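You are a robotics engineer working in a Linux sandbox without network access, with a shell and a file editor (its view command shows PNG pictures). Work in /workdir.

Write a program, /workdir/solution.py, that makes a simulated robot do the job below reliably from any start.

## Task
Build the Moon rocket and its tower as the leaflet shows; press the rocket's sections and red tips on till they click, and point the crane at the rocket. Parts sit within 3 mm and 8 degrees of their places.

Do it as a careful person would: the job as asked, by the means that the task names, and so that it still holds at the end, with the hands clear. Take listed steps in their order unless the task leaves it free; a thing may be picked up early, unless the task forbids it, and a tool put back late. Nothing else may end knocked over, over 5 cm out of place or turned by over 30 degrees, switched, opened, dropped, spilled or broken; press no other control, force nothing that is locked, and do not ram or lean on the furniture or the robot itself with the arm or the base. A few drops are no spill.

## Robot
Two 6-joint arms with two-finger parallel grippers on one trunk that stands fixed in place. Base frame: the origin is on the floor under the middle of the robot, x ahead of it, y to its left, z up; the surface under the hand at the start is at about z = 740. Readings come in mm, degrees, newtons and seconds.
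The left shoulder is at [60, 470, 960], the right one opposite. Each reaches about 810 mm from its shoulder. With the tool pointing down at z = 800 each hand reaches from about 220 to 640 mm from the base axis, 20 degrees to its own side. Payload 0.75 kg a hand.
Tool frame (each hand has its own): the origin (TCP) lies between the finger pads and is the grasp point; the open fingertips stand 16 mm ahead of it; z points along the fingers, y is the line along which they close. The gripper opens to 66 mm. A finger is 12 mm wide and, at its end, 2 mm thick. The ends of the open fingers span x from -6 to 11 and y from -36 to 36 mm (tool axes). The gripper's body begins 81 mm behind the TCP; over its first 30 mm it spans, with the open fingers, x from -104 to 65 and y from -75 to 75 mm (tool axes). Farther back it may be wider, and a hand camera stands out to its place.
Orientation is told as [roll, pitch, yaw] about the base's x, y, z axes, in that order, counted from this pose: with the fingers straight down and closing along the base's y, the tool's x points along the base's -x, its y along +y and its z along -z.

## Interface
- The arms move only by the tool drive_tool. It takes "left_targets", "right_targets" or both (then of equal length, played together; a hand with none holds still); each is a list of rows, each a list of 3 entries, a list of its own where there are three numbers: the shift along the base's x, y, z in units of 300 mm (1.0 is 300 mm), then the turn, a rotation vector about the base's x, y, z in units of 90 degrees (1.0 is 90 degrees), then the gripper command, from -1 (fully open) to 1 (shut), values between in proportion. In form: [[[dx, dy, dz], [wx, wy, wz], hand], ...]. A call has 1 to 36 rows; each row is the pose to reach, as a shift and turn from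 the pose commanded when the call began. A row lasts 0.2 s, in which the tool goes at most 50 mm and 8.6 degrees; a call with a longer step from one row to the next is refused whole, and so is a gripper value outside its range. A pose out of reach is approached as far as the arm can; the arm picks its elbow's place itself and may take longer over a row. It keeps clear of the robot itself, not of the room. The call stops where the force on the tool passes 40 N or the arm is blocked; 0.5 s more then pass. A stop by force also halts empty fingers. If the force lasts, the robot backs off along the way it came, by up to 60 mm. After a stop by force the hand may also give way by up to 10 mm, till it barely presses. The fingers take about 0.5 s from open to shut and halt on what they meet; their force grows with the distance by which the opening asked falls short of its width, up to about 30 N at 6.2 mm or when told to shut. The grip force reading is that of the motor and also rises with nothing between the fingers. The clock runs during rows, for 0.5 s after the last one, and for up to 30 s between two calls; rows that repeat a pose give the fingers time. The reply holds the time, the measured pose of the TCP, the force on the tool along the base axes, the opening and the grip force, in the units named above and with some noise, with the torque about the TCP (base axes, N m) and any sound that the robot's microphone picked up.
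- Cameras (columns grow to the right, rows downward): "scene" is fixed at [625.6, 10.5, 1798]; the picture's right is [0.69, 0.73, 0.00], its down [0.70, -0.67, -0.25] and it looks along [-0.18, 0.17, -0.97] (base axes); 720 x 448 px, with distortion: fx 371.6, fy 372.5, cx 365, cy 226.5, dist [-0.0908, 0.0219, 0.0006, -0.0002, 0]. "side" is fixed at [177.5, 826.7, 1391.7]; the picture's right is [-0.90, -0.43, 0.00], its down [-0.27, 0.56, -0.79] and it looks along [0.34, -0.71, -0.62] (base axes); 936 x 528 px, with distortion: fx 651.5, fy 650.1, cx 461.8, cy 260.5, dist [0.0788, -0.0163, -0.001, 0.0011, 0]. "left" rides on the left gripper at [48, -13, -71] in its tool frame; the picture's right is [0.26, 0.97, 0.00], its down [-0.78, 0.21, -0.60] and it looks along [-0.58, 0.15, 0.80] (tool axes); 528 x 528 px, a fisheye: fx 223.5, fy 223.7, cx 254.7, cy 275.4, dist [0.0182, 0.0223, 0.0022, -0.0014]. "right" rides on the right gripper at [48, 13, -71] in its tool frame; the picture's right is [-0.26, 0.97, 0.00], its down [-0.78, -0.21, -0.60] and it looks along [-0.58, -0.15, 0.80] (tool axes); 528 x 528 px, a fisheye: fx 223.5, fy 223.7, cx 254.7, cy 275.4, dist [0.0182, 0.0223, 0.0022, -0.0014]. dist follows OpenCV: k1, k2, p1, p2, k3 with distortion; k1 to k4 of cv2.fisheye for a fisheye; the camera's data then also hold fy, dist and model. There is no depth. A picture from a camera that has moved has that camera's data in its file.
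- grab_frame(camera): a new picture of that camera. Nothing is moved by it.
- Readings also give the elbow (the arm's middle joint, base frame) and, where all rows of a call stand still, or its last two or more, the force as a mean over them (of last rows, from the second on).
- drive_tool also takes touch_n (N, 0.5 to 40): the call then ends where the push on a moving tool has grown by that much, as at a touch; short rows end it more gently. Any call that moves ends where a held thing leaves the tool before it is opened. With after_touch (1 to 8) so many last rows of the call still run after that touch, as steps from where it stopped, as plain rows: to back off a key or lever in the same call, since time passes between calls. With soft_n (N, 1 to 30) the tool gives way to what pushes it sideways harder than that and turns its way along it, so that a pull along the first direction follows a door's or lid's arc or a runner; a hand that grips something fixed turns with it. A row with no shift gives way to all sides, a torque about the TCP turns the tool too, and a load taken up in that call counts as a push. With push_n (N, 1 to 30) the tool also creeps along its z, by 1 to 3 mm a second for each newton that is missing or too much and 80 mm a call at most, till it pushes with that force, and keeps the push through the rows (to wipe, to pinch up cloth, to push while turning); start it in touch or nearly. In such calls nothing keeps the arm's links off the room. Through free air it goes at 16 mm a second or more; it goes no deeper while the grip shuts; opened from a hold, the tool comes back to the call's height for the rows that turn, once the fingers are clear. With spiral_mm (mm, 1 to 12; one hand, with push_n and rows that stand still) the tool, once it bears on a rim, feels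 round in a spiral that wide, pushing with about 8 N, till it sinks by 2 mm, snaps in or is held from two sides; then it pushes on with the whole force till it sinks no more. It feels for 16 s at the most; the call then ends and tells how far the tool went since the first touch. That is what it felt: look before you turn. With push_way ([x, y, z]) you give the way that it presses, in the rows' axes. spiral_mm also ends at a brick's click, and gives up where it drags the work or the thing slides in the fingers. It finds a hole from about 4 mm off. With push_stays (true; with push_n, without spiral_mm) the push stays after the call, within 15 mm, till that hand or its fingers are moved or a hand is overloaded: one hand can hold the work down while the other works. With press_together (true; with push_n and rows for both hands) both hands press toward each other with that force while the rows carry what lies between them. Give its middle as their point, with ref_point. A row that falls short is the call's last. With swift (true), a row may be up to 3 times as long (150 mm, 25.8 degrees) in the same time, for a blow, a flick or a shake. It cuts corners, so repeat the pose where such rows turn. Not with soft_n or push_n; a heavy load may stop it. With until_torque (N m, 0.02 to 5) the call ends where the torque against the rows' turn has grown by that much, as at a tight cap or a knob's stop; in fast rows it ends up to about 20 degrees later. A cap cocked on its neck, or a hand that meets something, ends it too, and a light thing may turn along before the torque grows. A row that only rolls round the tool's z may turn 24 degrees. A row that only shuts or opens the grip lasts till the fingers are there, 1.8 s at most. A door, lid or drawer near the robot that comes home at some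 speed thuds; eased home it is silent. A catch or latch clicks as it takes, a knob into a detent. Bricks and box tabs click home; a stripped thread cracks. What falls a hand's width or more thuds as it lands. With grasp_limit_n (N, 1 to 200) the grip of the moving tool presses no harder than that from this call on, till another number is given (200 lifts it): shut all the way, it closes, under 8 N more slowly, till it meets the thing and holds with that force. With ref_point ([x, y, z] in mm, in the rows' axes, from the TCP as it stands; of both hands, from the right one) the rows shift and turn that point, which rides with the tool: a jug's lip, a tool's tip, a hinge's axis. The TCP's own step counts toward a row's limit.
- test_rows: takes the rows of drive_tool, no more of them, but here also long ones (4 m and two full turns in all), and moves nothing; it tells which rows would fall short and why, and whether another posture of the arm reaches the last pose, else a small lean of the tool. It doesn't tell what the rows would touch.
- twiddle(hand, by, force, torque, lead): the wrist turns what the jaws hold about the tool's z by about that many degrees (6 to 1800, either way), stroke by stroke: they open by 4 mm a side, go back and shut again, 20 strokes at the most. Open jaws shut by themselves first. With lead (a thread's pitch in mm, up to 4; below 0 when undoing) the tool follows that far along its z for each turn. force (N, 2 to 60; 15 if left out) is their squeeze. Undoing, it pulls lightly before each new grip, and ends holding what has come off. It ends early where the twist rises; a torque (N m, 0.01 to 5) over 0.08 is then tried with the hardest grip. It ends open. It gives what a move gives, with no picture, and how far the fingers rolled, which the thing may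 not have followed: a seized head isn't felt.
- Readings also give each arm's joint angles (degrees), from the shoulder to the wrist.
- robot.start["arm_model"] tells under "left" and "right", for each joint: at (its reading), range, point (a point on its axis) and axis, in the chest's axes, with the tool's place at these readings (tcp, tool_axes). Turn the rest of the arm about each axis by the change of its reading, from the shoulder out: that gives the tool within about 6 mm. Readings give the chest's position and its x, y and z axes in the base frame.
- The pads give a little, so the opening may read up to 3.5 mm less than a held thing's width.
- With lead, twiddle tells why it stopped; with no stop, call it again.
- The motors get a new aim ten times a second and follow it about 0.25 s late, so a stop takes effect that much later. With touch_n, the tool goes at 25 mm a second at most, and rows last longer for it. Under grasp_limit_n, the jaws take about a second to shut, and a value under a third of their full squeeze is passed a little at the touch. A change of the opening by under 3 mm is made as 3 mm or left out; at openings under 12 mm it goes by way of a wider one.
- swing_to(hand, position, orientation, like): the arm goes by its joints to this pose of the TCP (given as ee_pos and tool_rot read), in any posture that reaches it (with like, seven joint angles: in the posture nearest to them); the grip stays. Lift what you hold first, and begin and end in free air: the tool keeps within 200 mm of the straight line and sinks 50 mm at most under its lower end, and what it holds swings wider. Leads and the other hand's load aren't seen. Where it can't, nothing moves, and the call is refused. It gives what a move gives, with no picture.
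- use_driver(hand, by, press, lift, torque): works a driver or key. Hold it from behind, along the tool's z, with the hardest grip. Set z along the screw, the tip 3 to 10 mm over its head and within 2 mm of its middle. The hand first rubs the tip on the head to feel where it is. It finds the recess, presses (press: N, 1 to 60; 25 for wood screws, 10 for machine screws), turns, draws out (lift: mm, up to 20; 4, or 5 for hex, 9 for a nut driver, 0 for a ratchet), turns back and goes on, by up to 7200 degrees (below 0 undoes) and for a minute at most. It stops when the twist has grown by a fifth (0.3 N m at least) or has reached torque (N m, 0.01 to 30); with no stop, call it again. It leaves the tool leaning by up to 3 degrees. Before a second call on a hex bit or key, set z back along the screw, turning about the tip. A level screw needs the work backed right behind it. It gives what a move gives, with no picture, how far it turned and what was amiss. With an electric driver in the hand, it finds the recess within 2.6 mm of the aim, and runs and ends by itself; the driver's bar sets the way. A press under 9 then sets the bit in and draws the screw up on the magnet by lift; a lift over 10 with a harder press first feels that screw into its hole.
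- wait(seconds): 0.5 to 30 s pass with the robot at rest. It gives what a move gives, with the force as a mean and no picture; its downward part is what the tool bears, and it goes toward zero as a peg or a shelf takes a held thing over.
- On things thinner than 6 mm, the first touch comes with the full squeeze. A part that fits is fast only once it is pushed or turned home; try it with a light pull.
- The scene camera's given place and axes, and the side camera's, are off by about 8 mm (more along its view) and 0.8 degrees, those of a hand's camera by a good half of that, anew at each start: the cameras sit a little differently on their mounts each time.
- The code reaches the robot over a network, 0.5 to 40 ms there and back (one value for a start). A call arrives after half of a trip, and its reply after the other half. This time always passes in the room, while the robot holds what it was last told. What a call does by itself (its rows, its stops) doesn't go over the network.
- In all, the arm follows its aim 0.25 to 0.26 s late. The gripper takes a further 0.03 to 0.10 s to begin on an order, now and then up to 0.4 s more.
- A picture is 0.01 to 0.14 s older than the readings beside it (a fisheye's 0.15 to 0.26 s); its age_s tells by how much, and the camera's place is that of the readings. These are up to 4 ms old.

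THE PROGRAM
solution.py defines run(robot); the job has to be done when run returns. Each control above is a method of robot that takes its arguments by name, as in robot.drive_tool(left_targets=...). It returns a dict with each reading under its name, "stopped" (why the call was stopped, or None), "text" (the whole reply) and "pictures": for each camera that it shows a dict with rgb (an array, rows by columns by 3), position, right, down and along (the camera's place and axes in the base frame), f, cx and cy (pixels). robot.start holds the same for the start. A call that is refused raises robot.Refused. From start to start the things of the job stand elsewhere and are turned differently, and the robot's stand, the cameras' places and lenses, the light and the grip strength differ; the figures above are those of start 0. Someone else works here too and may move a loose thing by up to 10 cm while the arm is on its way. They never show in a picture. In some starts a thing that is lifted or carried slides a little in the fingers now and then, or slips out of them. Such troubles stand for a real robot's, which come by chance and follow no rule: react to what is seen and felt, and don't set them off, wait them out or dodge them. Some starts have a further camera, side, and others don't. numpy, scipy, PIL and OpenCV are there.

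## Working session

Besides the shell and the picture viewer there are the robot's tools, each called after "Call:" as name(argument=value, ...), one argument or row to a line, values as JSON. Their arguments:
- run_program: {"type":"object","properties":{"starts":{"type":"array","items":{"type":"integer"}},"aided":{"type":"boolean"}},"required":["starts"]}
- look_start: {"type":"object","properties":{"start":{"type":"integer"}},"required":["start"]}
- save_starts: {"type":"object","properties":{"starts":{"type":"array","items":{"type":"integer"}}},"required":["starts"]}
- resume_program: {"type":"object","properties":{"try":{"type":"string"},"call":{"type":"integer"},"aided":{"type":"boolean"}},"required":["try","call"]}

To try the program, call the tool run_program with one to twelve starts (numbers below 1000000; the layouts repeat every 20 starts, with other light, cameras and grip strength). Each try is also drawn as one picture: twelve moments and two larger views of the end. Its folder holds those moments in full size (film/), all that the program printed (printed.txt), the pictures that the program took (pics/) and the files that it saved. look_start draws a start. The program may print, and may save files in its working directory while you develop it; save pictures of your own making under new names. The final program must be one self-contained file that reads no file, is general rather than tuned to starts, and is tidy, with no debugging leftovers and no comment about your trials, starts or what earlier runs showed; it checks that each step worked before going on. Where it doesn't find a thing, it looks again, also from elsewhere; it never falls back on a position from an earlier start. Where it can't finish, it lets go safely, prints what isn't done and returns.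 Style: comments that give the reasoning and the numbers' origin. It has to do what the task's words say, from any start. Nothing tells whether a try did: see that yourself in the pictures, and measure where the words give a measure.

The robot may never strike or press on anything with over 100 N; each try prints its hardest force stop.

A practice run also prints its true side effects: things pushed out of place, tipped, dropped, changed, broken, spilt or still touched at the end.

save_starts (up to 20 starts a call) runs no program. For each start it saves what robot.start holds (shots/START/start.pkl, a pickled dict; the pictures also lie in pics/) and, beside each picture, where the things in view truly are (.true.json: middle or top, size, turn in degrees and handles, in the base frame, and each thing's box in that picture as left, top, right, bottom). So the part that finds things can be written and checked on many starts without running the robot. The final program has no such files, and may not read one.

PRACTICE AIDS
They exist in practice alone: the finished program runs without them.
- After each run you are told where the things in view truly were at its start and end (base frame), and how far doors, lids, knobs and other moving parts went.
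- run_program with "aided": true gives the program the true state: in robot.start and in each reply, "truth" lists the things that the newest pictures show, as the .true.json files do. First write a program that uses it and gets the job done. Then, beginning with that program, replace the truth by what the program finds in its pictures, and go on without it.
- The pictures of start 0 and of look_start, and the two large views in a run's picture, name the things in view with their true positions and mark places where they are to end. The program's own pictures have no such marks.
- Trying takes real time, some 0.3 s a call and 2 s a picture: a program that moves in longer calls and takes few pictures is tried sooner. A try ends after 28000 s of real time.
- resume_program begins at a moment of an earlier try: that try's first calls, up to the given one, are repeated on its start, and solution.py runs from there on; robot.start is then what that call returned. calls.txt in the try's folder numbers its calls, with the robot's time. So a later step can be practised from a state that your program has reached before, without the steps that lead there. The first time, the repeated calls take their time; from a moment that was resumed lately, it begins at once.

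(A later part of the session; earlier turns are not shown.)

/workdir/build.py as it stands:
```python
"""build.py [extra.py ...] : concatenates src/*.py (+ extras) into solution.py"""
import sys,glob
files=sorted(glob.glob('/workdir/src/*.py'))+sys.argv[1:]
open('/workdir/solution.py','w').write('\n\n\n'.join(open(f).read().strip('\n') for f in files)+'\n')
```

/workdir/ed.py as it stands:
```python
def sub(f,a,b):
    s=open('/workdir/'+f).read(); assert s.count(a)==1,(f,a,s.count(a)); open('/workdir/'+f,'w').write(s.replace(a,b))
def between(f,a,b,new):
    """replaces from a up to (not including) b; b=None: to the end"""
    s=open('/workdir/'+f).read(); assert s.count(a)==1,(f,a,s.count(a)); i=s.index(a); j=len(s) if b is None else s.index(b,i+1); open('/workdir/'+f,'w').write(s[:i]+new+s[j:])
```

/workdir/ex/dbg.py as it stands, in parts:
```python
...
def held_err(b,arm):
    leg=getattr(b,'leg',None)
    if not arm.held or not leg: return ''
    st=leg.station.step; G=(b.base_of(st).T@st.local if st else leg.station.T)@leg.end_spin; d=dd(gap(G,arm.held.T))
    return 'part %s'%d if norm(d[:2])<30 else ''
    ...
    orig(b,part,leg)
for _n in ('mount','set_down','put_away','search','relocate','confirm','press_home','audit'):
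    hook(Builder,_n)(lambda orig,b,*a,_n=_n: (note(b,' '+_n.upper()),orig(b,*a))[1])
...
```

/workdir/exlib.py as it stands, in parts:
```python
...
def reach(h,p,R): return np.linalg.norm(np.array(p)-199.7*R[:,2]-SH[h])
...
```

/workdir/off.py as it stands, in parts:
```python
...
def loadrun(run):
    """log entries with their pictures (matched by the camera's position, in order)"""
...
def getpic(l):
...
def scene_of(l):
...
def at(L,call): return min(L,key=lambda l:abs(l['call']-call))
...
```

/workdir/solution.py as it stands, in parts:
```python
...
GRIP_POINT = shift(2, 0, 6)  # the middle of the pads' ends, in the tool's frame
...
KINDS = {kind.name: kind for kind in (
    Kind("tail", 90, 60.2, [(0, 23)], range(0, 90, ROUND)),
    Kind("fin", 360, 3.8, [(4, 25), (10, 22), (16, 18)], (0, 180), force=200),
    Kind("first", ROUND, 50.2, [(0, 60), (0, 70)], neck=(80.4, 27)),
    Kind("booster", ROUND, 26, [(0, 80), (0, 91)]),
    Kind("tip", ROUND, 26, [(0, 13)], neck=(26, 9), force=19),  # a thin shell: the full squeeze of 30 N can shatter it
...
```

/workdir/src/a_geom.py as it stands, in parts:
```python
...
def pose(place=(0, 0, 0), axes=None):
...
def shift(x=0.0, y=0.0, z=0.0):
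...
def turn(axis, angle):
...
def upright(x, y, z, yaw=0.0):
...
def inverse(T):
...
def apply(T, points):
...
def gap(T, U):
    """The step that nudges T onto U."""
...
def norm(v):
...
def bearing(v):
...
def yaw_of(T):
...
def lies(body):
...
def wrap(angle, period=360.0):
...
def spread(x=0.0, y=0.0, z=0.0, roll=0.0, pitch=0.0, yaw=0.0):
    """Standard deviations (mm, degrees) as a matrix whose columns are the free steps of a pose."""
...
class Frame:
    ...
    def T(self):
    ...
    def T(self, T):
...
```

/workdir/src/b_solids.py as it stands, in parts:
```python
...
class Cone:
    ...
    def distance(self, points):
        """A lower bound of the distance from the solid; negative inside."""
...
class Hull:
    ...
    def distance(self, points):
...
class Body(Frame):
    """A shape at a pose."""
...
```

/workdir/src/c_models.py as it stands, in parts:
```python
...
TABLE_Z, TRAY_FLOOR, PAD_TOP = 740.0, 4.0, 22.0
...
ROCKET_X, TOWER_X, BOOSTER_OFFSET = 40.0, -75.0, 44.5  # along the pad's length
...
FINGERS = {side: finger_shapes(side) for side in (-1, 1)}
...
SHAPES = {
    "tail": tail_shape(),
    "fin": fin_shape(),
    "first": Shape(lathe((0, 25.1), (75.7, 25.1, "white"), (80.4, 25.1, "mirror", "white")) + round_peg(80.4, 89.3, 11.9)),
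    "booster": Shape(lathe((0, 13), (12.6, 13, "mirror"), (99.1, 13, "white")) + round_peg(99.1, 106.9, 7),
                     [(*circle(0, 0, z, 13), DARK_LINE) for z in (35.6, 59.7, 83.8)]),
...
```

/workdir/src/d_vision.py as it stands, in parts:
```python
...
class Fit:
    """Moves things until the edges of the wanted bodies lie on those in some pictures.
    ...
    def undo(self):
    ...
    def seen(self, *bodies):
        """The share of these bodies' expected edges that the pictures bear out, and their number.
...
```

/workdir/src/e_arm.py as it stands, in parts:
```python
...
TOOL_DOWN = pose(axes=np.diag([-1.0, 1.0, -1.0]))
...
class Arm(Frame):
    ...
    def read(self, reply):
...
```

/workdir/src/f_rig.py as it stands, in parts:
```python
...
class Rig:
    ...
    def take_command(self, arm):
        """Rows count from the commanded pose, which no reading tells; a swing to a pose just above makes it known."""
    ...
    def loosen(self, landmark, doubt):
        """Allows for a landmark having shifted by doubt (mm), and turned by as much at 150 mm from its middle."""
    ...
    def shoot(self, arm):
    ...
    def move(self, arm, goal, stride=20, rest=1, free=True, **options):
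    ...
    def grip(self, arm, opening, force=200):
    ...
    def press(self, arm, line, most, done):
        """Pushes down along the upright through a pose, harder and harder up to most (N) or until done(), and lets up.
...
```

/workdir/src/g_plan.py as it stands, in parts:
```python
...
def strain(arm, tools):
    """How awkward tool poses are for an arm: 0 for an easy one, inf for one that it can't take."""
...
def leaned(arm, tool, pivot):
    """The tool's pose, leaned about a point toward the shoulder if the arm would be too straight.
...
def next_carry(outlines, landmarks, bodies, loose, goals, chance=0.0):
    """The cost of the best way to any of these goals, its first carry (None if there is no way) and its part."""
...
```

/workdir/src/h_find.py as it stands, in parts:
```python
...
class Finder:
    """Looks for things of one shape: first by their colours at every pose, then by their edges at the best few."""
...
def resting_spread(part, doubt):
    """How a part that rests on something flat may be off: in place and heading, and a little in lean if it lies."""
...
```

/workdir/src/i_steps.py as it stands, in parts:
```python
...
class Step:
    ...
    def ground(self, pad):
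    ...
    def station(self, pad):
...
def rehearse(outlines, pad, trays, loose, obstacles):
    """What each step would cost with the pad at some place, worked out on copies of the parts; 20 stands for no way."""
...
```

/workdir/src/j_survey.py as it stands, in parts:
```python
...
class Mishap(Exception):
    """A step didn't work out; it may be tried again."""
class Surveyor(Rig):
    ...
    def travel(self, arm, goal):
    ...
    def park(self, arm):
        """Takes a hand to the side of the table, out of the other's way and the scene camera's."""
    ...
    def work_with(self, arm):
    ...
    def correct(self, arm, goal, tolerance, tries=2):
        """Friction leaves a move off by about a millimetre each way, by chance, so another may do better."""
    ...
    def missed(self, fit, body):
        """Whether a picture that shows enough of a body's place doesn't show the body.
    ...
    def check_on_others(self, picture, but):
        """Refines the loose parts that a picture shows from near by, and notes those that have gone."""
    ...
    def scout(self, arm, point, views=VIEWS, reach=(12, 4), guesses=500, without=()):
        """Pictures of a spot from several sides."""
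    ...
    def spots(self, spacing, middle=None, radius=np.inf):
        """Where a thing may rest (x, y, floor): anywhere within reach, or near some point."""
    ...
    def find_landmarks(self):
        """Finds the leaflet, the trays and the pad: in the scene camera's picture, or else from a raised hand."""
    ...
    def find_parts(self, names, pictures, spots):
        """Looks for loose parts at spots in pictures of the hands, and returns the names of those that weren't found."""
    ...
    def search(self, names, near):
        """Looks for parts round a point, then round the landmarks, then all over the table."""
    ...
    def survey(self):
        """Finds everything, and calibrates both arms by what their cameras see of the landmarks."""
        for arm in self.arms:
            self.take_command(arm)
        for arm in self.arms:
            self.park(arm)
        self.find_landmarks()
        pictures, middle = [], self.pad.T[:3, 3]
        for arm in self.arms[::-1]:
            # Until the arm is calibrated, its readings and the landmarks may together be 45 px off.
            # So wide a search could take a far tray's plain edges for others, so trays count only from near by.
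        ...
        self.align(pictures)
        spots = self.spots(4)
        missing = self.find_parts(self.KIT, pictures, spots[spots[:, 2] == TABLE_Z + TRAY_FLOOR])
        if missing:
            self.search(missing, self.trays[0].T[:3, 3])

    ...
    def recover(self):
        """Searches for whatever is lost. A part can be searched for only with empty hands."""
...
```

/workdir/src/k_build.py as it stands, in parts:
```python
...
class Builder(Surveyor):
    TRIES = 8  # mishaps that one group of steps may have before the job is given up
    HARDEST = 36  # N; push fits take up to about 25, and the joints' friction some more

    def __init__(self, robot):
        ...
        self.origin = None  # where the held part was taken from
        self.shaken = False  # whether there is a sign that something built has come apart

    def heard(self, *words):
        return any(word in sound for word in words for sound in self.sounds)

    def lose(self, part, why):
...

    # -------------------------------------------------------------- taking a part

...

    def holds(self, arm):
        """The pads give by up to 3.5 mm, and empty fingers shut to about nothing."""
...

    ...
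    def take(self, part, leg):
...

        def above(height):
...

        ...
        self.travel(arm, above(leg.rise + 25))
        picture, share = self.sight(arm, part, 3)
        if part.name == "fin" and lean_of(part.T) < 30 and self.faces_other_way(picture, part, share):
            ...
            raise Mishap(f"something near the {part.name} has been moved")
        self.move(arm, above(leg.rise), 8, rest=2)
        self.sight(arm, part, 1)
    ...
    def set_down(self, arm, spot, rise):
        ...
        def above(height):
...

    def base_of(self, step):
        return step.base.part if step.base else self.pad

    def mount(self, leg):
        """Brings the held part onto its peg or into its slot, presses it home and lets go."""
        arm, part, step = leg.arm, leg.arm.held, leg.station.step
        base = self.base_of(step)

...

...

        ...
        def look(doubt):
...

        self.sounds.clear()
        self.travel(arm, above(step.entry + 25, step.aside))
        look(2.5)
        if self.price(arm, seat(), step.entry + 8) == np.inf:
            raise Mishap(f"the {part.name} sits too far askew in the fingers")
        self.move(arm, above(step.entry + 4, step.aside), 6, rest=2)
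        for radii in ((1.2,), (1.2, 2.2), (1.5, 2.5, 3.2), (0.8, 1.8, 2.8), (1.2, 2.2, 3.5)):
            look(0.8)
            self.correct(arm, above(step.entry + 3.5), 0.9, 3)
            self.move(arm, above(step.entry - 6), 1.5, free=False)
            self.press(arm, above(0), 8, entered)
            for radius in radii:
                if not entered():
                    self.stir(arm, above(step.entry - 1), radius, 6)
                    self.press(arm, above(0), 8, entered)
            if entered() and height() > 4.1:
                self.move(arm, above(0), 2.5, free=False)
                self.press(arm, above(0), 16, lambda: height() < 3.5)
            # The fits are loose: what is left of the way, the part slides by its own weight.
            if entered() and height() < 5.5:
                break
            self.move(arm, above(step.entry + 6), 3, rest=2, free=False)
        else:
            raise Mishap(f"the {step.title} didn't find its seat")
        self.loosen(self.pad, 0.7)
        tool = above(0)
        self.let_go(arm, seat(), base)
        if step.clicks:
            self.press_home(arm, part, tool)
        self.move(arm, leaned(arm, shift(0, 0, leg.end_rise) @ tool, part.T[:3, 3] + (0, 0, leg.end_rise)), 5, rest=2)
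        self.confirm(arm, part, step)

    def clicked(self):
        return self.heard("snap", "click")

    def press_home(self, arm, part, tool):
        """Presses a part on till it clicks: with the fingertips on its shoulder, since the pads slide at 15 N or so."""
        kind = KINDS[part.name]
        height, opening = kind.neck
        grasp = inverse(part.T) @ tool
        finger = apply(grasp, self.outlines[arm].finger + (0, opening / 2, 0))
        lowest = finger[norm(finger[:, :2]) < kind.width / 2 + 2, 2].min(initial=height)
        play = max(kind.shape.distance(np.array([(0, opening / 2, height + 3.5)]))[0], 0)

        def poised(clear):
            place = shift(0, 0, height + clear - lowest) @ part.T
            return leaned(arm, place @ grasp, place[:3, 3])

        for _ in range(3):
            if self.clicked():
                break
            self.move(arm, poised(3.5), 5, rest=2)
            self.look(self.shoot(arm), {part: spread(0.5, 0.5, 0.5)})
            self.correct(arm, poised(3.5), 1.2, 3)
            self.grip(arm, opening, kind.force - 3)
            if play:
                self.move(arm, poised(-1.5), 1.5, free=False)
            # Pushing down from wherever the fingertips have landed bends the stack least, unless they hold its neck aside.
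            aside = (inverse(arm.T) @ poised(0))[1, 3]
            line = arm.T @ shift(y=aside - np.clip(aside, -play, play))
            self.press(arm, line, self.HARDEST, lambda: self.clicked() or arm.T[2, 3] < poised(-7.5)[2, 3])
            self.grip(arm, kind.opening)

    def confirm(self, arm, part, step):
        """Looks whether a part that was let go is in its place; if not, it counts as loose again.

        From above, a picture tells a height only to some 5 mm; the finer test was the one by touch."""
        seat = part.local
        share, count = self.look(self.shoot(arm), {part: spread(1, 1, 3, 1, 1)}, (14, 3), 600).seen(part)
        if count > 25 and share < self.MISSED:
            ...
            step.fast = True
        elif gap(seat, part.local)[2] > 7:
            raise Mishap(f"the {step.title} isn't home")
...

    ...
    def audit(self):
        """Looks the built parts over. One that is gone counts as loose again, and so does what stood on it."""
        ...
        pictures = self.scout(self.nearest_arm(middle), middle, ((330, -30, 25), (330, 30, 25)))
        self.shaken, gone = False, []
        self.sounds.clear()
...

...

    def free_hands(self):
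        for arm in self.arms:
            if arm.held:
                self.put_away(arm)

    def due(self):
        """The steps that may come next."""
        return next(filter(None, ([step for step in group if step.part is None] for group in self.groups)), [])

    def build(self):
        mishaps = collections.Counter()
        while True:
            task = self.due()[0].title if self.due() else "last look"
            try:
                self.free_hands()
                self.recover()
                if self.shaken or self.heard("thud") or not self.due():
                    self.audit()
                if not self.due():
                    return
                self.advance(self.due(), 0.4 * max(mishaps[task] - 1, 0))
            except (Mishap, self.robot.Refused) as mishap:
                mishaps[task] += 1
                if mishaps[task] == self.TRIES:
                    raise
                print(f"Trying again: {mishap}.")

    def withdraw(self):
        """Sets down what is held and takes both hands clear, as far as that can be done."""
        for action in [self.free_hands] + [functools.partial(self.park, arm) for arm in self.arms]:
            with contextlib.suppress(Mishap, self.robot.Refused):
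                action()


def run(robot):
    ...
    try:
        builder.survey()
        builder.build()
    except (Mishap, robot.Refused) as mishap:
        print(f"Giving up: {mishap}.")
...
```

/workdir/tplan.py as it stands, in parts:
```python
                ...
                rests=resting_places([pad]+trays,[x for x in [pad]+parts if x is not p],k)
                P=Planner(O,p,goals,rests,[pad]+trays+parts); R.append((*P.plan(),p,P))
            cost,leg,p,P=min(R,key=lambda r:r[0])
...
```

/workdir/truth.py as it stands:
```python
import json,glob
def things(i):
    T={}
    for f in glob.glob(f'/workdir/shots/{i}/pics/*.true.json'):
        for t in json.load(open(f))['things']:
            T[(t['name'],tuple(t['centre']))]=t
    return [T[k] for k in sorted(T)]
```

```bash
cd /workdir; export OMP_NUM_THREADS=1; python - <<'E'
from ed import *
f='src/k_build.py'
sub(f,'''    TRIES = 8  # mishaps that one group of steps may have before the job is given up
''','''    ROUNDS = 10  # carries and mishaps that one step may take before the job is given up
''')
sub(f,'''        self.shaken = False  # whether there is a sign that something built has come apart

    def heard(self, *words):
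        return any(word in sound for word in words for sound in self.sounds)
''','''        self.ready = False  # whether everything is found and the pad in reach
        self.shaken = False  # whether there is a sign that something built has come apart

    def heard(self, word):
        return sum(sound.count(word) for sound in self.sounds)
''')
between(f,'    # -------------------------------------------------------------- taking a part','    def holds(self, arm):','''    # -------------------------------------------------------------- the pad

    def arrange_pad(self):
        """Draws the pad a little nearer or turns it, if a place on it is all but out of both hands' reach.

        28 mm keep its pegs over ground that it has stood on; with 20 degrees, that is well within what the task allows."""
        def costs(place):
            pad = Body("pad", self.pad.shape, place)
            return rehearse(list(self.outlines.values()), pad, self.trays, self.loose, self.obstacles)

        def clear(place):
            skin = apply(place, self.pad.shape.skin(10))
            return all(body.distance(skin).min() > 8 for body in self.things + self.obstacles if body is not self.pad)

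        here = self.pad.T
        if costs(here).max() > 7:  # a second carry and an awkward posture
            ways = [(0, 0), (-28, 0), (-14, 24), (-14, -24)]
            places = [shift(*way) @ here @ turn("z", yaw) for way in ways for yaw in (0, 20, -20)][1:]
            place = min([here, *filter(clear, places)], key=lambda place: norm(costs(place)) - (place is here))
            if place is not here:
                self.draw_pad(place)

    def draw_pad(self, place):
        """Slides the empty pad over the table by the rocket's square peg, which is 18.2 mm wide."""
        holds = [upright(ROCKET_X, 0, PAD_TOP + 12.5, heading) @ turn("y", -tilt) @ TOOL_DOWN @ inverse(GRIP_POINT)
                 for heading in range(45, 360, 90) for tilt in (0, 12)]
        arm, hold = min(itertools.product(self.arms, holds),
                        key=lambda way: strain(way[0], np.array([shift(z=40) @ self.pad.T, place]) @ way[1]).sum())
        self.work_with(arm)
        arm.opening = 36
        self.travel(arm, shift(z=40) @ self.pad.T @ hold)
        for height in (14, 0):
            self.look(self.shoot(arm))
            if self.pad in self.lost:
                raise Mishap("the pad has been moved")
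            self.move(arm, shift(z=height) @ self.pad.T @ hold, 5, rest=2, free=height > 0)
        self.correct(arm, self.pad.T @ hold, 1.5)
        self.grip(arm, 0)
        if 14 < arm.width < 22:
            grasp = inverse(self.pad.T) @ arm.T
            self.move(arm, place @ grasp, 3, rest=2, free=False)
            self.pad.T = upright(*(arm.T @ inverse(grasp))[:2, 3], TABLE_Z, yaw_of(arm.T @ inverse(grasp)))
        self.grip(arm, 36)
        self.move(arm, shift(z=40) @ arm.T, 5)
        self.loosen(self.pad, 5)
        self.scout(arm, self.pad.T[:3, 3], self.VIEWS[1:3], (24, 9, 3), 2000)

    # -------------------------------------------------------------- taking a part

    def sight(self, arm, part, doubt):
        """Makes sure that a loose part is still about where it was, and refines its pose."""
        before = part.local
        share, count = self.look(self.shoot(arm), {part: resting_spread(part, doubt)}, (8 + 3 * doubt, 4), 600).seen(part)
        if share < self.MISSED and count > 25:
            part.local = before
            raise self.lose(part, "isn't where it was")

    def recognise(self, arm, part):
        """Takes a first near look at a part, and at those round it.

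        From afar a fin, or a part that lies, looks much the same at several headings, so these are all tried."""
        picture, before = self.shoot(arm), part.T
        share = self.look(picture, {part: resting_spread(part, 3)}, (17, 4), 600).seen(part)[0]
        rivals, middle = [(share + 0.03, part.T)], shift(*apply(before, self.finders[part.name].centre))
        for angle in range(30, 360, 30) if lies(part) else [180] * (part.name == "fin"):
            part.T = middle @ turn("z", angle) @ inverse(middle) @ before
            fit = Fit([picture], self.things, [part], {part: resting_spread(part, 3)}, None, (17, 4), 600)
            rivals.append((fit.seen(part)[0], part.T))
        share, part.T = max(rivals, key=lambda rival: rival[0])
        if share < self.FOUND:
            part.T = before
            raise self.lose(part, "isn't where it was")
        if norm(gap(before, part.T)[3:]) > np.radians(25):
            raise Mishap(f"the {part.name} faces another way")
        self.check_on_others(picture, part)
        if any(body in self.loose and norm(body.T[:2, 3] - part.T[:2, 3]) < 200 for body in self.lost):
            raise Mishap(f"something near the {part.name} has been moved")

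''')
between(f,'        picture, share = self.sight(arm, part, 3)','        self.move(arm, above(leg.rise), 8, rest=2)','''        self.recognise(arm, part)
''')
sub(f,'''    def base_of(self, step):
        return step.base.part if step.base else self.pad

''','')
sub(f,'base = self.base_of(step)','base = step.ground(self.pad)')
between(f,'    def clicked(self):','    def confirm(self','''    def clicked(self):
        """Whether the part has clicked, and any joint below that the jerk popped open has clicked shut again."""
        return self.heard("snap") + self.heard("click") > self.heard("pop")

    def press_home(self, arm, part, tool):
        """Presses a part on till it clicks: with the fingertips on its shoulder, since the pads slide at 15 N or so."""
        kind = KINDS[part.name]
        height, opening = kind.neck
        play = max(kind.shape.distance(np.array([(0, opening / 2, height + 3.5)]))[0], 0)
        # Of a tilted finger only a corner bears. Beside the part's axis it would slide off, so it is put right over it.
        stance = inverse(part.T) @ tool
        end = apply(stance, FINGER_END)
        lowest = end[:, 2].min()
        stance = shift(*-end[end[:, 2] < lowest + 3, :2].mean(0), height - lowest) @ stance

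        def poised(clear):
            place = shift(0, 0, clear) @ part.T
            return leaned(arm, place @ stance, place[:3, 3])

        for _ in range(5):
            if self.clicked():
                break
            self.move(arm, poised(3.5), 5, rest=2)
            self.look(self.shoot(arm), {part: spread(0.5, 0.5, 0.5)})
            self.correct(arm, poised(3.5), 1.2, 3)
            self.grip(arm, opening, kind.force - 3)
            if play:
                self.correct(arm, poised(3.5), 1.5)
                self.move(arm, poised(-1.5), 1.5, free=False)
            # Pushing down from wherever the fingertips have landed bends the stack least, unless they hold its neck aside.
            aside = (inverse(arm.T) @ poised(0))[1, 3]
            line = arm.T @ shift(y=aside - np.clip(aside, -play, play))
            if norm((line - poised(0))[:2, 3]) < 1.5 + 0.07 * opening:  # a wider shoulder forgives more
                self.press(arm, line, self.HARDEST, lambda: self.clicked() or arm.T[2, 3] < poised(-7.5)[2, 3])
            self.grip(arm, kind.opening)

''')
sub(f,'''        From above, a picture tells a height only to some 5 mm; the finer test was the one by touch."""''','''        From above, a picture tells a height only to some 7 mm; the finer test was the one by touch."""''')
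sub(f,'part.local)[2] > 7:','part.local)[2] > 10:')
between(f,'        self.shaken, gone = False, []','    def free_hands','''        self.sounds.clear()
        self.shaken, gone = self.pad in self.lost, []
        if self.shaken:
            raise Mishap("the pad has been moved")
        for step in itertools.chain(*self.groups):
            if step.part:
                fit = Fit(pictures, self.things, [step.part], {step.part: spread(1, 1, 1)}, None, (5, 3))
                fit.undo()
                if self.missed(fit, step.part) or step.base in gone:
                    gone.append(step)
                    self.loose.append(step.part)
                    self.lost.append(step.part)
                    step.part, step.fast = None, False
        if gone:
            raise Mishap(f"the {gone[0].title} isn't in its place any more")

    def advance(self, steps, chance):
        """Makes one carry toward any of these steps."""
        if not any(part.name == steps[0].name for part in self.loose):
            self.search([steps[0].name], self.pad.T[:3, 3])
        _, leg, part = next_carry(list(self.outlines.values()), self.landmarks, self.things + self.obstacles, self.loose,
                                  [step.station(self.pad) for step in steps], chance)
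        if leg is None:
            raise self.lose(part, "can't be brought to its place by either hand")
        self.work_with(leg.arm)
        self.take(part, leg)
        if leg.station.step:
            self.mount(leg)
        else:
            self.set_down(leg.arm, leg.station.T @ leg.end_spin, leg.end_rise)

''')
between(f,'    def build(self):','    def withdraw','''    def build(self):
        rounds = collections.Counter()
        while True:
            task = self.ready, *self.due()
            rounds[task] += 1
            if rounds[task] > self.ROUNDS:
                raise Mishap("one step has failed too often")
            try:
                if not self.ready:
                    self.survey()
                    self.arrange_pad()
                    self.ready = True
                self.free_hands()
                self.recover()
                if self.shaken or self.heard("thud") or not self.due():
                    self.audit()
                if not self.due():
                    return
                self.advance(self.due(), 0.4 * max(rounds[task] - 3, 0))
            except (Mishap, self.robot.Refused) as mishap:
                print(f"Trying again: {mishap}.")

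''')
sub(f,'''        builder.survey()
        builder.build()
    except (Mishap, robot.Refused) as mishap:''','''        builder.build()
    except Mishap as mishap:''')

f='src/j_survey.py'
sub(f,'''        for arm in self.arms:
            self.take_command(arm)
        for arm in self.arms:
            self.park(arm)
        self.find_landmarks()
''','''        if not self.pad:
            for arm in self.arms:
                self.take_command(arm)
            for arm in self.arms:
                self.park(arm)
            self.find_landmarks()
''')
sub(f,'''        spots = self.spots(4)
        missing = self.find_parts(self.KIT, pictures, spots[spots[:, 2] == TABLE_Z + TRAY_FLOOR])
''','''        spots, missing = self.spots(4), collections.Counter(self.KIT) - collections.Counter(part.name for part in self.loose)
        missing = self.find_parts(missing.elements(), pictures, spots[spots[:, 2] == TABLE_Z + TRAY_FLOOR])
''')
f='src/c_models.py'
sub(f,'''RAIL = ''','''# The outline of the last 12 mm of a blade, seen along the line of closing.
FINGER_END = np.array([(x, 0, z) for points, _ in FINGERS[1][0].solids[0].creases for x, _, z in points if z > 4])
RAIL = ''')
sub('ex/dbg.py','b.base_of(st).T','st.ground(b.pad).T')
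sub('ex/dbg.py',"'press_home','audit')","'press_home','audit','draw_pad')")
E
cat > t7.py <<'E'
from off import *
# rivals on the lying tip of start 48
L=loadrun('032_start48')
import re
lines=open('runs/032_start48/log.txt').read().split('\n')
for i,l in enumerate(lines):
    if 'TAKE tip' in l or 'FIND tip' in l: print('\n'.join(x[:170] for x in lines[i:i+(7 if 'TAKE' in l else 1)]))
E
python t7.py | head -60
```

```text
           FIND tip 0.97 [546. 307. 744.] yaw 2 lean 0 views 12 cpu 0.3
           FIND tip 0.74 [582. 387. 764.] yaw 101 lean 110 views 12 cpu 2.7
 261   549 TAKE tip [581. 384. 763.] lean 106 left tilt 105 grip [ 0.  0. 13.] to red tip
 262   556  travel left [593. 377. 822.] [-0.7  1.1  0.9] q [-11.  48.  60.   4.  75.  22.] bias [-0.1  0.1 -0.2 -0.1  0.2  0.1]
 263   556   look g 0.67/187 p 1.00/72 arm [ 0.7 -0.6  0.4] | tip 0.65/101 [  0.6   4.4   3.2   8.7   9.6 -18.5]  
 264   561   move [ 0.3 -1.   1.2]  F [-7.1  1.3  0.8]
 265   561   look g 0.61/193 arm [-0.3  0.2  0.6] | tip 0.50/112 [ 0.3  1.  -0.7 -2.3 -1.3 -3.1]  
 266   563   move [-0.1  0.2 -0.2]  F [ 9.2 -2.6 -1.8]
 267   566   move [ 0.  -0.5 -0.7]  F [-1.3  0.8  1.6]
           FIND tip 0.75 [581. 388. 761.] yaw 120 lean 107 views 4 cpu 1.0
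 277   586 TAKE tip [581. 388. 761.] lean 107 left tilt 105 grip [ 0.  0. 13.] to red tip
 278   593  travel left [590. 377. 820.] [-1.4 -1.5 -0.8] q [-12.  47.  63.   7.  73.  36.] bias [ 0.  -0.   0.1 -0.  -0.1  0. ]
 279   593   look g 0.92/195 arm [-0.3  0.1 -0.3] | tip 0.63/101 [ 0.1  3.7  0.4  1.7  1.3 -6.1]  
 280   595   move [ 1.2 -0.8  2.1]  F [-3.9  1.4  1.4]
 281   595   look g 0.76/176 arm [ 0.1  0.1 -0.9] | tip 0.50/113 [ 0.5 -0.4  0.2  0.4  0.6 -1.6]  
 281       MISHAP the tip isn't where it was
 281   595  SEARCH
           FIND tip 0.90 [588. 365. 757.] yaw -113 lean 99 views 4 cpu 1.0
 289   614 TAKE tip [588. 365. 757.] lean 99 left tilt 62 grip [ 0.  0. 13.] to red tip
 290   622  travel left [592. 383. 816.] [-1.   1.   1.8] q [  2.  55.  56. -33.  85. -67.] bias [-0.   0.1 -0.1 -0.1  0.1  0.1]
 291   622   look g 0.47/249 p 0.88/298 arm [ 0.6 -2.1  0. ] | tip 0.94/71 [-2.2  1.5  0.5 -2.2  0.5 -0.4]  
 292   624   move [-0.1 -1.   0.4]  F [-7.  -1.5  2.2]
 293   624   look g 0.46/268 p 0.88/242 arm [-0.2 -0.7 -0.1] | tip 0.88/78 [-0.4  0.2  0.2 -0.7  0.1 -0.5]  
 294   627   move [ 0.8  0.6 -0. ]  F [-3.4 -0.3  1. ]
 295   627   look g 0.55/296 p 0.58/128 arm [-0.5 -0.3 -0.5] | tip 0.94/90 [ 0.  -0.2  0.5 -1.5  0.3  0.8]  
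 317   663 TAKE tip [545. 306. 744.] lean 0 left tilt 12 grip [ 0.  0. 13.] to red tip
 320   674   move [-0.5 -0.4 -0.1]  F [ 5.4 -0.9 -2.1]
 320   674  travel left [546. 306. 826.] [-0.5 -0.4 -0.1] q [-20.  34.  87.   4.  50.  -3.] bias [ 0.   0.1 -0.1 -0.1  0.1  0.1]
 321   674   look g 0.42/183 p 0.69/177 arm [0.5 0.2 0.2] | tip 1.00/100 [-1.5  1.1  0.   0.   0.  -0. ]  
 322   676   move [-0.1 -0.7  0.9]  F [ 0.5 -0.7  1.1]
 323   676   look g 0.44/167 p 0.73/135 arm [0.3 0.3 0.1] | tip 1.00/113 [-0.1  0.3  0.   0.   0.   0. ]  
 324   678   move [ 0.1 -0.7  0.7]  F [ 0.4 -0.2  1.7]
```

```bash
cd /workdir; export OMP_NUM_THREADS=1; cat > t7.py <<'E'
from off import *
import re
F={n:Finder(n,SHAPES[n],[0]) for n in ('tip','fin')}
for run in sys.argv[1:]:
  L=loadrun(run); lines=open(f'runs/{run}/log.txt').read().split('\n')
  for i,l in enumerate(lines):
    m=re.search(r'TAKE (tip|fin) \[([^\]]*)\] lean (\d+)',l)
    if m and (m[1]=='tip' and int(m[3])>30):
        c=next(int(x.split()[0]) for x in lines[i:] if ' look' in x); e=at(L,c); p=getpic(e); B,Fg=scene_of(e); p.fingers=Fg
        pos=np.array(m[2].split(),float); part=min([b for b in B if b.name==m[1]],key=lambda b:norm(b.T[:3,3]-pos))
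        before=part.T; middle=shift(*apply(before,F[m[1]].centre)); out=[]; t=time.time()
        for a in range(0,360,30):
            part.T=middle@turn('z',a)@inverse(middle)@before
            s=Fit([p],B,[part],{part:resting_spread(part,3)},None,(17,4),600).seen(part)
            out.append('%.2f(%d)'%(s[0],wrap(bearing(part.T[:2,2])-bearing(before[:2,2]))))
        print(run,c,*out,'%.1fs'%(time.time()-t))
E
python t7.py 032_start48 032_start49 032_start51 028_start43 028_start26 028_start27 016_start21 016_start25
```

```text
032_start48 263 0.71(0) 0.47(3) 0.27(68) 0.85(122) 0.83(124) 0.76(120) 0.09(146) 0.33(-127) 0.43(-85) 0.55(-81) 0.51(-70) 0.55(-1) 0.2s
032_start48 279 0.66(0) 0.36(20) 0.22(51) 0.45(111) 0.84(127) 0.77(129) 0.28(155) 0.37(-131) 0.21(-91) 0.50(-78) 0.45(-68) 0.61(2) 0.2s
032_start48 291 0.97(0) 0.88(1) 0.18(47) 0.61(98) 0.53(137) 0.46(148) 0.29(-161) 0.47(-147) 0.47(-144) 0.54(-100) 0.26(-70) 0.84(1) 0.2s
032_start49 292 0.89(0) 0.85(1) 0.23(57) 0.51(100) 0.51(137) 0.41(150) 0.48(-144) 0.69(-142) 0.39(-111) 0.41(-92) 0.34(-82) 0.92(0) 0.2s
032_start51 235 0.89(0) 0.91(0) 0.32(51) 0.50(99) 0.45(138) 0.60(139) 0.35(165) 0.57(-143) 0.47(-141) 0.31(-107) 0.36(-63) 0.86(0) 0.2s
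028_start43 248 0.99(0) 0.94(0) 0.33(52) 0.29(96) 0.61(139) 0.52(143) 0.33(175) 0.52(-145) 0.37(-134) 0.42(-95) 0.30(-72) 0.96(1) 0.2s
028_start27 419 1.00(0) 0.86(0) 0.27(54) 0.50(102) 0.51(136) 0.54(130) 0.25(-172) 0.54(-147) 0.43(-114) 0.32(-101) 0.30(-22) 0.98(2) 0.2s
016_start21 236 0.28(-6) 0.13(18) 0.09(55) 0.06(87) 0.17(133) 0.21(145) 0.12(169) 0.11(-152) 0.10(-118) 0.08(-85) 0.24(-60) 0.15(-11) 0.2s
016_start21 247 0.97(0) 0.91(0) 0.19(54) 0.57(99) 0.60(139) 0.51(145) 0.22(172) 0.52(-146) 0.46(-118) 0.49(-111) 0.29(-33) 0.44(-9) 0.2s
```

```bash
cd /workdir; export OMP_NUM_THREADS=1; sed -i 's/P=Planner(O,p,goals,rests,\[pad\]+trays+parts); R.append((\*P.plan(),p,P))/P=Planner(O,p,goals,rests,[pad]+trays+parts); R.append((*P.plan(),p,P))/' tplan.py; python build.py ex/dbg.py; python -c "import ast;ast.parse(open('solution.py').read())"; cat > undef.py <<'E'
"""crude check for undefined or unused names in solution.py"""
import ast,builtins,collections,re
src=open('/workdir/solution.py').read(); T=ast.parse(src)
stored=set(); loaded=collections.Counter(); attrs=collections.Counter(); defs=set(); sattr=set()
for n in ast.walk(T):
    if isinstance(n,ast.Name): (loaded.update([n.id]) if isinstance(n.ctx,ast.Load) else stored.add(n.id))
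    elif isinstance(n,(ast.FunctionDef,ast.ClassDef)): defs.add(n.name)
    elif isinstance(n,ast.arg): stored.add(n.arg)
    elif isinstance(n,ast.alias): stored.add((n.asname or n.name).split('.')[0])
    elif isinstance(n,ast.ExceptHandler) and n.name: stored.add(n.name)
    elif isinstance(n,ast.Attribute):
        (attrs.update([n.attr]) if isinstance(n.ctx,ast.Load) else sattr.add(n.attr))
print('undefined',[n for n in loaded if n not in stored|defs and not hasattr(builtins,n)])
print('unused',sorted(n for n in stored|defs|sattr if not loaded[n] and not attrs[n] and not n.startswith('_')))
print('self attrs undefined',sorted({m for m in re.findall(r'self\.(\w+)',src) if m not in sattr|defs|stored}))
print('long lines',[(i+1,len(l)) for i,l in enumerate(src.split('\n')) if len(l)>130][:30])
E
python undef.py
```

```text
undefined []
unused ['least_squares', 'traceback']
self attrs undefined []
long lines [(659, 132), (1325, 150), (1369, 135), (1470, 134), (1706, 132), (2221, 188), (2239, 231), (2257, 149), (2262, 345), (2263, 212), (2268, 237), (2272, 264), (2282, 133), (2291, 169)]
```

Call:
run_program(
  starts=[64,60,70,72],
)

```text
start 64: the program ran to its end; ended at 1722 s after 944 calls; force stops 0; side effects: none; picture: runs/033_start64/film.png
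truly, at the start (base frame, mm): launch pad middle [494.0, 20.0, 758.0], turned 127.0 degrees; tail section middle [540.0, 345.0, 765.0], turned -90.0 degrees; red tail fin middle [432.0, 334.0, 761.0], turned -90.0 degrees; red tail fin middle [432.0, 239.0, 761.0], turned -90.0 degrees; red tail fin middle [474.0, 334.0, 761.0], turned -90.0 degrees; red tail fin middle [474.0, 239.0, 761.0], turned -90.0 degrees; strap-on booster middle [635.0, 270.0, 797.0], turned -90.0 degrees; tower section middle [677.0, -278.0, 800.0], turned -88.0 degrees; strap-on booster middle [635.0, 210.0, 797.0], turned -90.0 degrees; tower section middle [678.0, -338.0, 800.0], turned -88.0 degrees; yellow crane middle [577.0, -303.0, 759.0], turned -88.0 degrees; first stage middle [632.0, 345.0, 788.0], turned -90.0 degrees; black interstage ring middle [488.0, -206.0, 756.0], turned -88.0 degrees; second stage middle [672.0, -201.0, 776.0], turned -88.0 degrees; third stage middle [579.0, -196.0, 767.0], turned -88.0 degrees; silver capsule middle [490.0, -280.0, 761.0], turned -88.0 degrees
truly, at the end (base frame, mm): launch pad middle [548.0, 5.0, 758.0], turned 128.0 degrees; tail section middle [524.0, 37.0, 783.0], turned 173.0 degrees; red tail fin middle [529.0, 77.0, 779.0], turned 83.0 degrees; red tail fin middle [483.0, 42.0, 779.0], turned 173.0 degrees; red tail fin middle [518.0, -4.0, 779.0], turned -97.0 degrees; red tail fin middle [565.0, 31.0, 779.0], turned -7.0 degrees; strap-on booster middle [497.0, 72.0, 815.0], turned -120.0 degrees; tower section middle [594.0, -55.0, 918.0], turned -51.0 degrees; strap-on booster middle [551.0, 1.0, 815.0], turned -97.0 degrees; tower section middle [594.0, -55.0, 818.0], turned -52.0 degrees; yellow crane middle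 [577.0, -303.0, 759.0], turned -88.0 degrees; first stage middle [524.0, 37.0, 841.0], turned -114.0 degrees; black interstage ring middle [524.0, 37.0, 889.0], turned 61.0 degrees; second stage middle [524.0, 37.0, 925.0], turned -20.0 degrees; third stage middle [524.0, 37.0, 972.0], turned -3.0 degrees; silver capsule middle [524.0, 37.0, 1004.0], turned 41.0 degrees
Trying again: the pad has been moved.
Trying again: the booster didn't find its seat.
Trying again: the crane can't be brought to its place by either hand.
Trying again: the crane can't be brought to its place by either hand.
Trying again: the crane can't be brought to its place by either hand.
Trying again: the crane can't be brought to its place by either hand.
Trying again: the crane can't be brought to its place by either hand.
Trying again: the crane can't be brought to its place by either hand.
Trying again: the crane can't be brought to its place by either hand.
Trying again: the crane can't be brought to its place by either hand.
Trying again: the crane can't be brought to its place by either hand.
Trying again: the crane can't be brought to its place by either hand.
Giving up: one step has failed too often.
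Not done: red tip (no click was heard), crane

start 60: the program ran to its end; ended at 2071 s after 783 calls; force stops 0; side effects: none; picture: runs/033_start60/film.png
truly, at the start (base frame, mm): launch pad middle [536.0, 150.0, 758.0], turned 18.0 degrees; tail section middle [496.0, 452.0, 765.0], turned 78.0 degrees; red tail fin middle [382.0, 434.0, 761.0], turned -90.0 degrees; red tail fin middle [382.0, 339.0, 761.0], turned -90.0 degrees; red tail fin middle [424.0, 434.0, 761.0], turned -90.0 degrees; red tail fin middle [424.0, 339.0, 761.0], turned -90.0 degrees; strap-on booster middle [585.0, 370.0, 797.0], turned -90.0 degrees; tower section middle [593.0, -191.0, 800.0], turned -96.0 degrees; strap-on booster middle [585.0, 310.0, 797.0], turned -90.0 degrees; tower section middle [587.0, -251.0, 800.0], turned -96.0 degrees; yellow crane middle [500.0, -176.0, 759.0], turned -147.0 degrees; first stage middle [582.0, 445.0, 788.0], turned -90.0 degrees; black interstage ring middle [415.0, -95.0, 756.0], turned -96.0 degrees; second stage middle [598.0, -114.0, 776.0], turned -96.0 degrees; third stage middle [508.0, -96.0, 767.0], turned -96.0 degrees; silver capsule middle [408.0, -168.0, 761.0], turned -96.0 degrees
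truly, at the end (base frame, mm): launch pad middle [522.0, 166.0, 758.0], turned 6.0 degrees; tail section middle [562.0, 170.0, 783.0], turned 51.0 degrees; red tail fin middle [588.0, 202.0, 779.0], turned 51.0 degrees; red tail fin middle [536.0, 138.0, 779.0], turned -129.0 degrees; red tail fin middle [531.0, 196.0, 779.0], turned 141.0 degrees; red tail fin middle [594.0, 144.0, 779.0], turned -40.0 degrees; strap-on booster middle [518.0, 166.0, 815.0], turned -92.0 degrees; tower section middle [593.0, -191.0, 800.0], turned -96.0 degrees; strap-on booster middle [606.0, 174.0, 815.0], turned -62.0 degrees; tower section middle [587.0, -251.0, 800.0], turned -96.0 degrees; yellow crane middle [500.0, -176.0, 759.0], turned -147.0 degrees; first stage middle [562.0, 170.0, 841.0], turned -101.0 degrees; black interstage ring middle [415.0, -95.0, 756.0], turned -96.0 degrees; second stage middle [598.0, -114.0, 776.0], turned -96.0 degrees; third stage middle [508.0, -96.0, 767.0], turned -96.0 degrees; silver capsule middle [408.0, -168.0, 761.0], turned -96.0 degrees
Trying again: the pad has been moved.
Trying again: the tail isn't where it was.
Trying again: something near the tail has been moved.
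Trying again: something near the fin has been moved.
Trying again: something near the fin has been moved.
Trying again: something near the booster has been moved.
Trying again: something near the tip has been moved.
Trying again: something near the ring has been moved.
Trying again: the ring isn't where it was.
Trying again: the ring isn't where it was.
Trying again: the ring isn't where it was.
Trying again: the ring isn't where it was.
Trying again: the ring isn't where it was.
Trying again: the ring isn't where it was.
Trying again: the ring can't be brought to its place by either hand.
Trying again: the ring isn't where it was.
Trying again: the ring isn't where it was.
Giving up: one step has failed too often.
Not done: black ring, second stage, third stage, capsule, escape tower, lower tower section, upper tower section, crane

start 70: the program ran to its end; ended at 1143 s after 610 calls; force stops 0; side effects: none; picture: runs/033_start70/film.png
truly, at the start (base frame, mm): launch pad middle [409.0, 134.0, 758.0], turned 33.0 degrees; tail section middle [451.0, 456.0, 765.0], turned 77.0 degrees; red tail fin middle [332.0, 434.0, 761.0], turned -90.0 degrees; red tail fin middle [332.0, 339.0, 761.0], turned -90.0 degrees; red tail fin middle [374.0, 434.0, 761.0], turned -90.0 degrees; red tail fin middle [374.0, 339.0, 761.0], turned -90.0 degrees; strap-on booster middle [535.0, 370.0, 797.0], turned -90.0 degrees; tower section middle [557.0, -189.0, 800.0], turned -90.0 degrees; strap-on booster middle [535.0, 310.0, 797.0], turned -90.0 degrees; tower section middle [557.0, -249.0, 800.0], turned -90.0 degrees; yellow crane middle [457.0, -211.0, 759.0], turned -90.0 degrees; first stage middle [532.0, 445.0, 788.0], turned -90.0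 degrees; black interstage ring middle [371.0, -111.0, 756.0], turned -90.0 degrees; second stage middle [555.0, -112.0, 776.0], turned -90.0 degrees; third stage middle [463.0, -104.0, 767.0], turned -90.0 degrees; silver capsule middle [370.0, -185.0, 761.0], turned -90.0 degrees
truly, at the end (base frame, mm): launch pad middle [408.0, 131.0, 758.0], turned 33.0 degrees; tail section middle [442.0, 153.0, 783.0], turned 78.0 degrees; red tail fin middle [451.0, 192.0, 779.0], turned 78.0 degrees; red tail fin middle [434.0, 113.0, 779.0], turned -102.0 degrees; red tail fin middle [402.0, 161.0, 779.0], turned 169.0 degrees; red tail fin middle [482.0, 144.0, 779.0], turned -12.0 degrees; strap-on booster middle [405.0, 129.0, 815.0], turned 171.0 degrees; tower section middle [346.0, 91.0, 818.0], turned -57.0 degrees; strap-on booster middle [479.0, 177.0, 815.0], turned -48.0 degrees; tower section middle [346.0, 91.0, 918.0], turned -147.0 degrees; yellow crane middle [366.0, 104.0, 977.0], turned 33.0 degrees; first stage middle [442.0, 153.0, 841.0], turned -124.0 degrees; black interstage ring middle [442.0, 153.0, 889.0], turned -20.0 degrees; second stage middle [442.0, 153.0, 925.0], turned 7.0 degrees; third stage middle [442.0, 153.0, 972.0], turned -127.0 degrees; silver capsule middle [442.0, 153.0, 1004.0], turned -116.0 degrees
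Trying again: the crane has shifted in the fingers.
The rocket and its tower are built.

start 72: the program ran to its end; ended at 1221 s after 634 calls; force stops 0; side effects: none; picture: runs/033_start72/film.png
truly, at the start (base frame, mm): launch pad middle [410.0, 101.0, 758.0], turned -172.0 degrees; tail section middle [388.0, 457.0, 765.0], turned -87.0 degrees; red tail fin middle [280.0, 441.0, 761.0], turned -87.0 degrees; red tail fin middle [284.0, 346.0, 761.0], turned -87.0 degrees; red tail fin middle [322.0, 443.0, 761.0], turned -87.0 degrees; red tail fin middle [326.0, 348.0, 761.0], turned -87.0 degrees; strap-on booster middle [486.0, 386.0, 797.0], turned -87.0 degrees; tower section middle [485.0, -180.0, 800.0], turned -90.0 degrees; strap-on booster middle [489.0, 327.0, 797.0], turned -87.0 degrees; tower section middle [485.0, -240.0, 800.0], turned -90.0 degrees; yellow crane middle [385.0, -203.0, 759.0], turned -90.0 degrees; first stage middle [479.0, 461.0, 788.0], turned -87.0 degrees; black interstage ring middle [298.0, -103.0, 756.0], turned -90.0 degrees; second stage middle [482.0, -103.0, 776.0], turned -90.0 degrees; third stage middle [390.0, -95.0, 767.0], turned -90.0 degrees; silver capsule middle [298.0, -177.0, 761.0], turned -90.0 degrees
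truly, at the end (base frame, mm): launch pad middle [410.0, 101.0, 758.0], turned -172.0 degrees; tail section middle [371.0, 96.0, 783.0], turned -127.0 degrees; red tail fin middle [338.0, 120.0, 779.0], turned 144.0 degrees; red tail fin middle [346.0, 63.0, 779.0], turned -127.0 degrees; red tail fin middle [395.0, 128.0, 779.0], turned 53.0 degrees; red tail fin middle [403.0, 71.0, 779.0], turned -37.0 degrees; strap-on booster middle [327.0, 90.0, 815.0], turned -59.0 degrees; tower section middle [485.0, 111.0, 918.0], turned -81.0 degrees; strap-on booster middle [415.0, 102.0, 815.0], turned -71.0 degrees; tower section middle [485.0, 112.0, 818.0], turned 98.0 degrees; yellow crane middle [460.0, 108.0, 977.0], turned -172.0 degrees; first stage middle [371.0, 96.0, 841.0], turned -98.0 degrees; black interstage ring middle [371.0, 96.0, 889.0], turned -47.0 degrees; second stage middle [371.0, 96.0, 925.0], turned -7.0 degrees; third stage middle [371.0, 96.0, 972.0], turned -97.0 degrees; silver capsule middle [371.0, 96.0, 1004.0], turned 64.0 degrees
Trying again: the booster can't be brought to its place by either hand.
The rocket and its tower are built.
```

```bash
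cd /workdir; grep -n "DRAW_PAD" runs/033*/log.txt; awk '/DRAW_PAD/{p=1} p{print; if(++n>44) exit}' runs/033_start64/log.txt | cut -c1-210
```

```text
runs/033_start60/log.txt:221: 109   357  DRAW_PAD
runs/033_start60/log.txt:273: 148   494  DRAW_PAD
runs/033_start64/log.txt:57:  34    86  DRAW_PAD
runs/033_start64/log.txt:106:  73   216  DRAW_PAD
runs/033_start70/log.txt:55:  34    88  DRAW_PAD
  34    86  DRAW_PAD
  35   121  travel left [465.  48. 821.] [-0.2 -1.3  0.8] q [-51.  49.  60.  13.  59. -44.] bias [ 0.1 -0.   0.2 -0.1 -0.1  0. ]
  36   121     missed pad 0.06/768
  36   121     missed pad 0.06/765
  36   121   look g 0.70/74 MOVED[-1.6 -1.3 -0.1] b 1.00/23 arm [0.5 0.3 1.1]  LOST ['pad']
  36   121   look g 0.70/74 MOVED[-1.6 -1.3 -0.1] b 1.00/23 arm [0.5 0.3 1.1]  LOST ['pad']
  36       MISHAP the pad has been moved
  38   131  travel left [ 280.  520. 1040.] [ 0.9 -0.1 -1.7] q [ 12. -26. 119.   4.  84.  14.] bias [ 0.  -0.1  0.2 -0.   0.  -0. ]
  39   138  travel right [397. -87. 980.] [-1.2  1.2  1.7] q [48. 25. 70.  0. 75. -1.] bias [-0.1  0.1  0.  -0.   0.1  0.1]
  40   138   look arm [0. 0. 0.]  LOST ['pad']
  41   141  travel right [397. -87. 950.] [ 1.5 -1.  -0.6] q [ 42.  21.  86.  20.  56. -51.] bias [-0.   0.1 -0.   0.1  0.2 -0.1]
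  42   141   look arm [0. 0. 0.]  LOST ['pad']
  43   147  travel right [397. -87. 950.] [-0.2 -0.4 -1.3] q [ 53.  23.  81. -14.  61.  44.] bias [ 0.  -0.   0.1 -0.1 -0.   0.1]
  44   147   look arm [0. 0. 0.]  LOST ['pad']
  45   150  travel right [ 515. -296.  950.] [ 1.  -3.   0.6] q [20. 22. 82.  0. 67. -1.] bias [ 0.2  0.1 -0.1  0.   0.1  0.1]
  46   150   look b 0.61/207 MOVED[-3.1  1.7 -0.1] arm [ 1.1 -0.6 -0. ]  LOST ['pad']
  47   154  travel right [ 515. -296.  925.] [-0.4  2.3  1.1] q [24. 25. 82. -7. 66. 44.] bias [ 0.   0.1 -0.1  0.   0.2  0.1]
  48   154   look b 0.70/223 arm [ 0.4 -0.4 -0.2]  LOST ['pad']
  49   160  travel right [ 515. -296.  925.] [-0.3  1.6 -0.7] q [ 18.  25.  82.   8.  67. -47.] bias [-0.   0.  -0.  -0.   0.2  0.1]
  50   160   look b 0.41/215 arm [ 1.1  0.4 -1.6]  LOST ['pad']
  51   163  travel right [ 515. -296.  905.] [-0.1 -0.5  1.5] q [21. 38. 63.  0. 90. -1.] bias [-0.   0.   0.   0.1  0.2 -0. ]
  52   163   look b 0.44/180 arm [ 0.4 -0.1 -0.6]  LOST ['pad']
  53   169  travel right [ 280. -520. 1040.] [0.3 0.1 1.5] q [-13. -24. 117.   1.  88. -14.] bias [ 0.1 -0.1  0.1 -0.1  0.1  0.1]
  54   176  travel left [410.  99. 980.] [-1.4  0.2  1. ] q [-49.  23.  74.   4.  70.   0.] bias [ 0.1  0.1 -0.1 -0.1  0.2  0.1]
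  55   176   look arm [0. 0. 0.]  LOST ['pad']
  56   180  travel left [410.  99. 950.] [ 1.2 -0.5  1.7] q [-55.  20.  88.  24.  52. -50.] bias [ 0.1 -0.   0.3 -0.1 -0.2  0.1]
  57   180   look arm [0. 0. 0.]  LOST ['pad']
  58   185  travel left [410.  99. 950.] [-0.4  0.9 -0.5] q [-43.  21.  85. -11.  56.  47.] bias [ 0.   0.1 -0.  -0.   0.  -0. ]
  59   185   look arm [0. 0. 0.]  LOST ['pad']
  60   189  travel left [468. 311. 950.] [1.2 0.7 0.1] q [-23.  11.  98.   4.  58.   1.] bias [ 0.   0.   0.  -0.1  0.1  0. ]
  61   189   look g 0.54/217 arm [-0.6  0.6 -1.7]  LOST ['pad']
  62   193  travel left [468. 311. 925.] [ 0.5 -1.1  2.9] q [-20.  14.  98.  -4.  57.  47.] bias [ 0.   0.1  0.1 -0.1  0.   0. ]
  63   193   look g 0.49/227 arm [-0.5  0.9 -0.8]  LOST ['pad']
  64   198  travel left [468. 311. 925.] [ 0.8 -0.7  1.1] q [-26.  14.  98.  12.  58. -46.] bias [ 0.   0.   0.1 -0.  -0.  -0.1]
  65   198   look g 0.60/230 arm [-1.   0.2 -0.5]  LOST ['pad']
  66   202  travel left [468. 311. 905.] [0.4 0.5 0.9] q [-23.  26.  83.   4.  77.   1.] bias [-0.   0.1  0.1 -0.1 -0.1  0. ]
  67   202   look g 0.52/196 arm [ 0.2 -1.4  0.9]  LOST ['pad']
  68   207  travel left [ 411.  100. 1000.] [-1.6 -1.6 -3.8] q [-49.  24.  70.   4.  74.   0.] bias [ 0.2 -0.1 -0.  -0.1  0.2  0.2]
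  69   207     missed pad 0.10/449
  69   207     missed pad 0.16/389
  69   207   look g 0.82/126 b 1.00/47 arm [-1.3  1.2 -0.1]  LOST ['pad']
  69   207   look g 0.82/126 b 1.00/47 arm [-1.3  1.2 -0.1]  LOST ['pad']
  70   211  travel left [411. 100. 970.] [2.  0.7 1.5] q [-45.  26.  71.  -3.  73.  45.] bias [ 0.   0.  -0.1 -0.1  0.2  0.1]
  71   211   look g 0.75/191 b 0.95/106 arm [ 0.6 -0.7 -0.9]  LOST ['pad']
  72   216  travel left [411. 100. 970.] [-0.3  1.4 -3.8] q [-51.  26.  71.  11.  73. -43.] bias [-0.  -0.2 -0.1 -0.2  0.1 -0. ]
```

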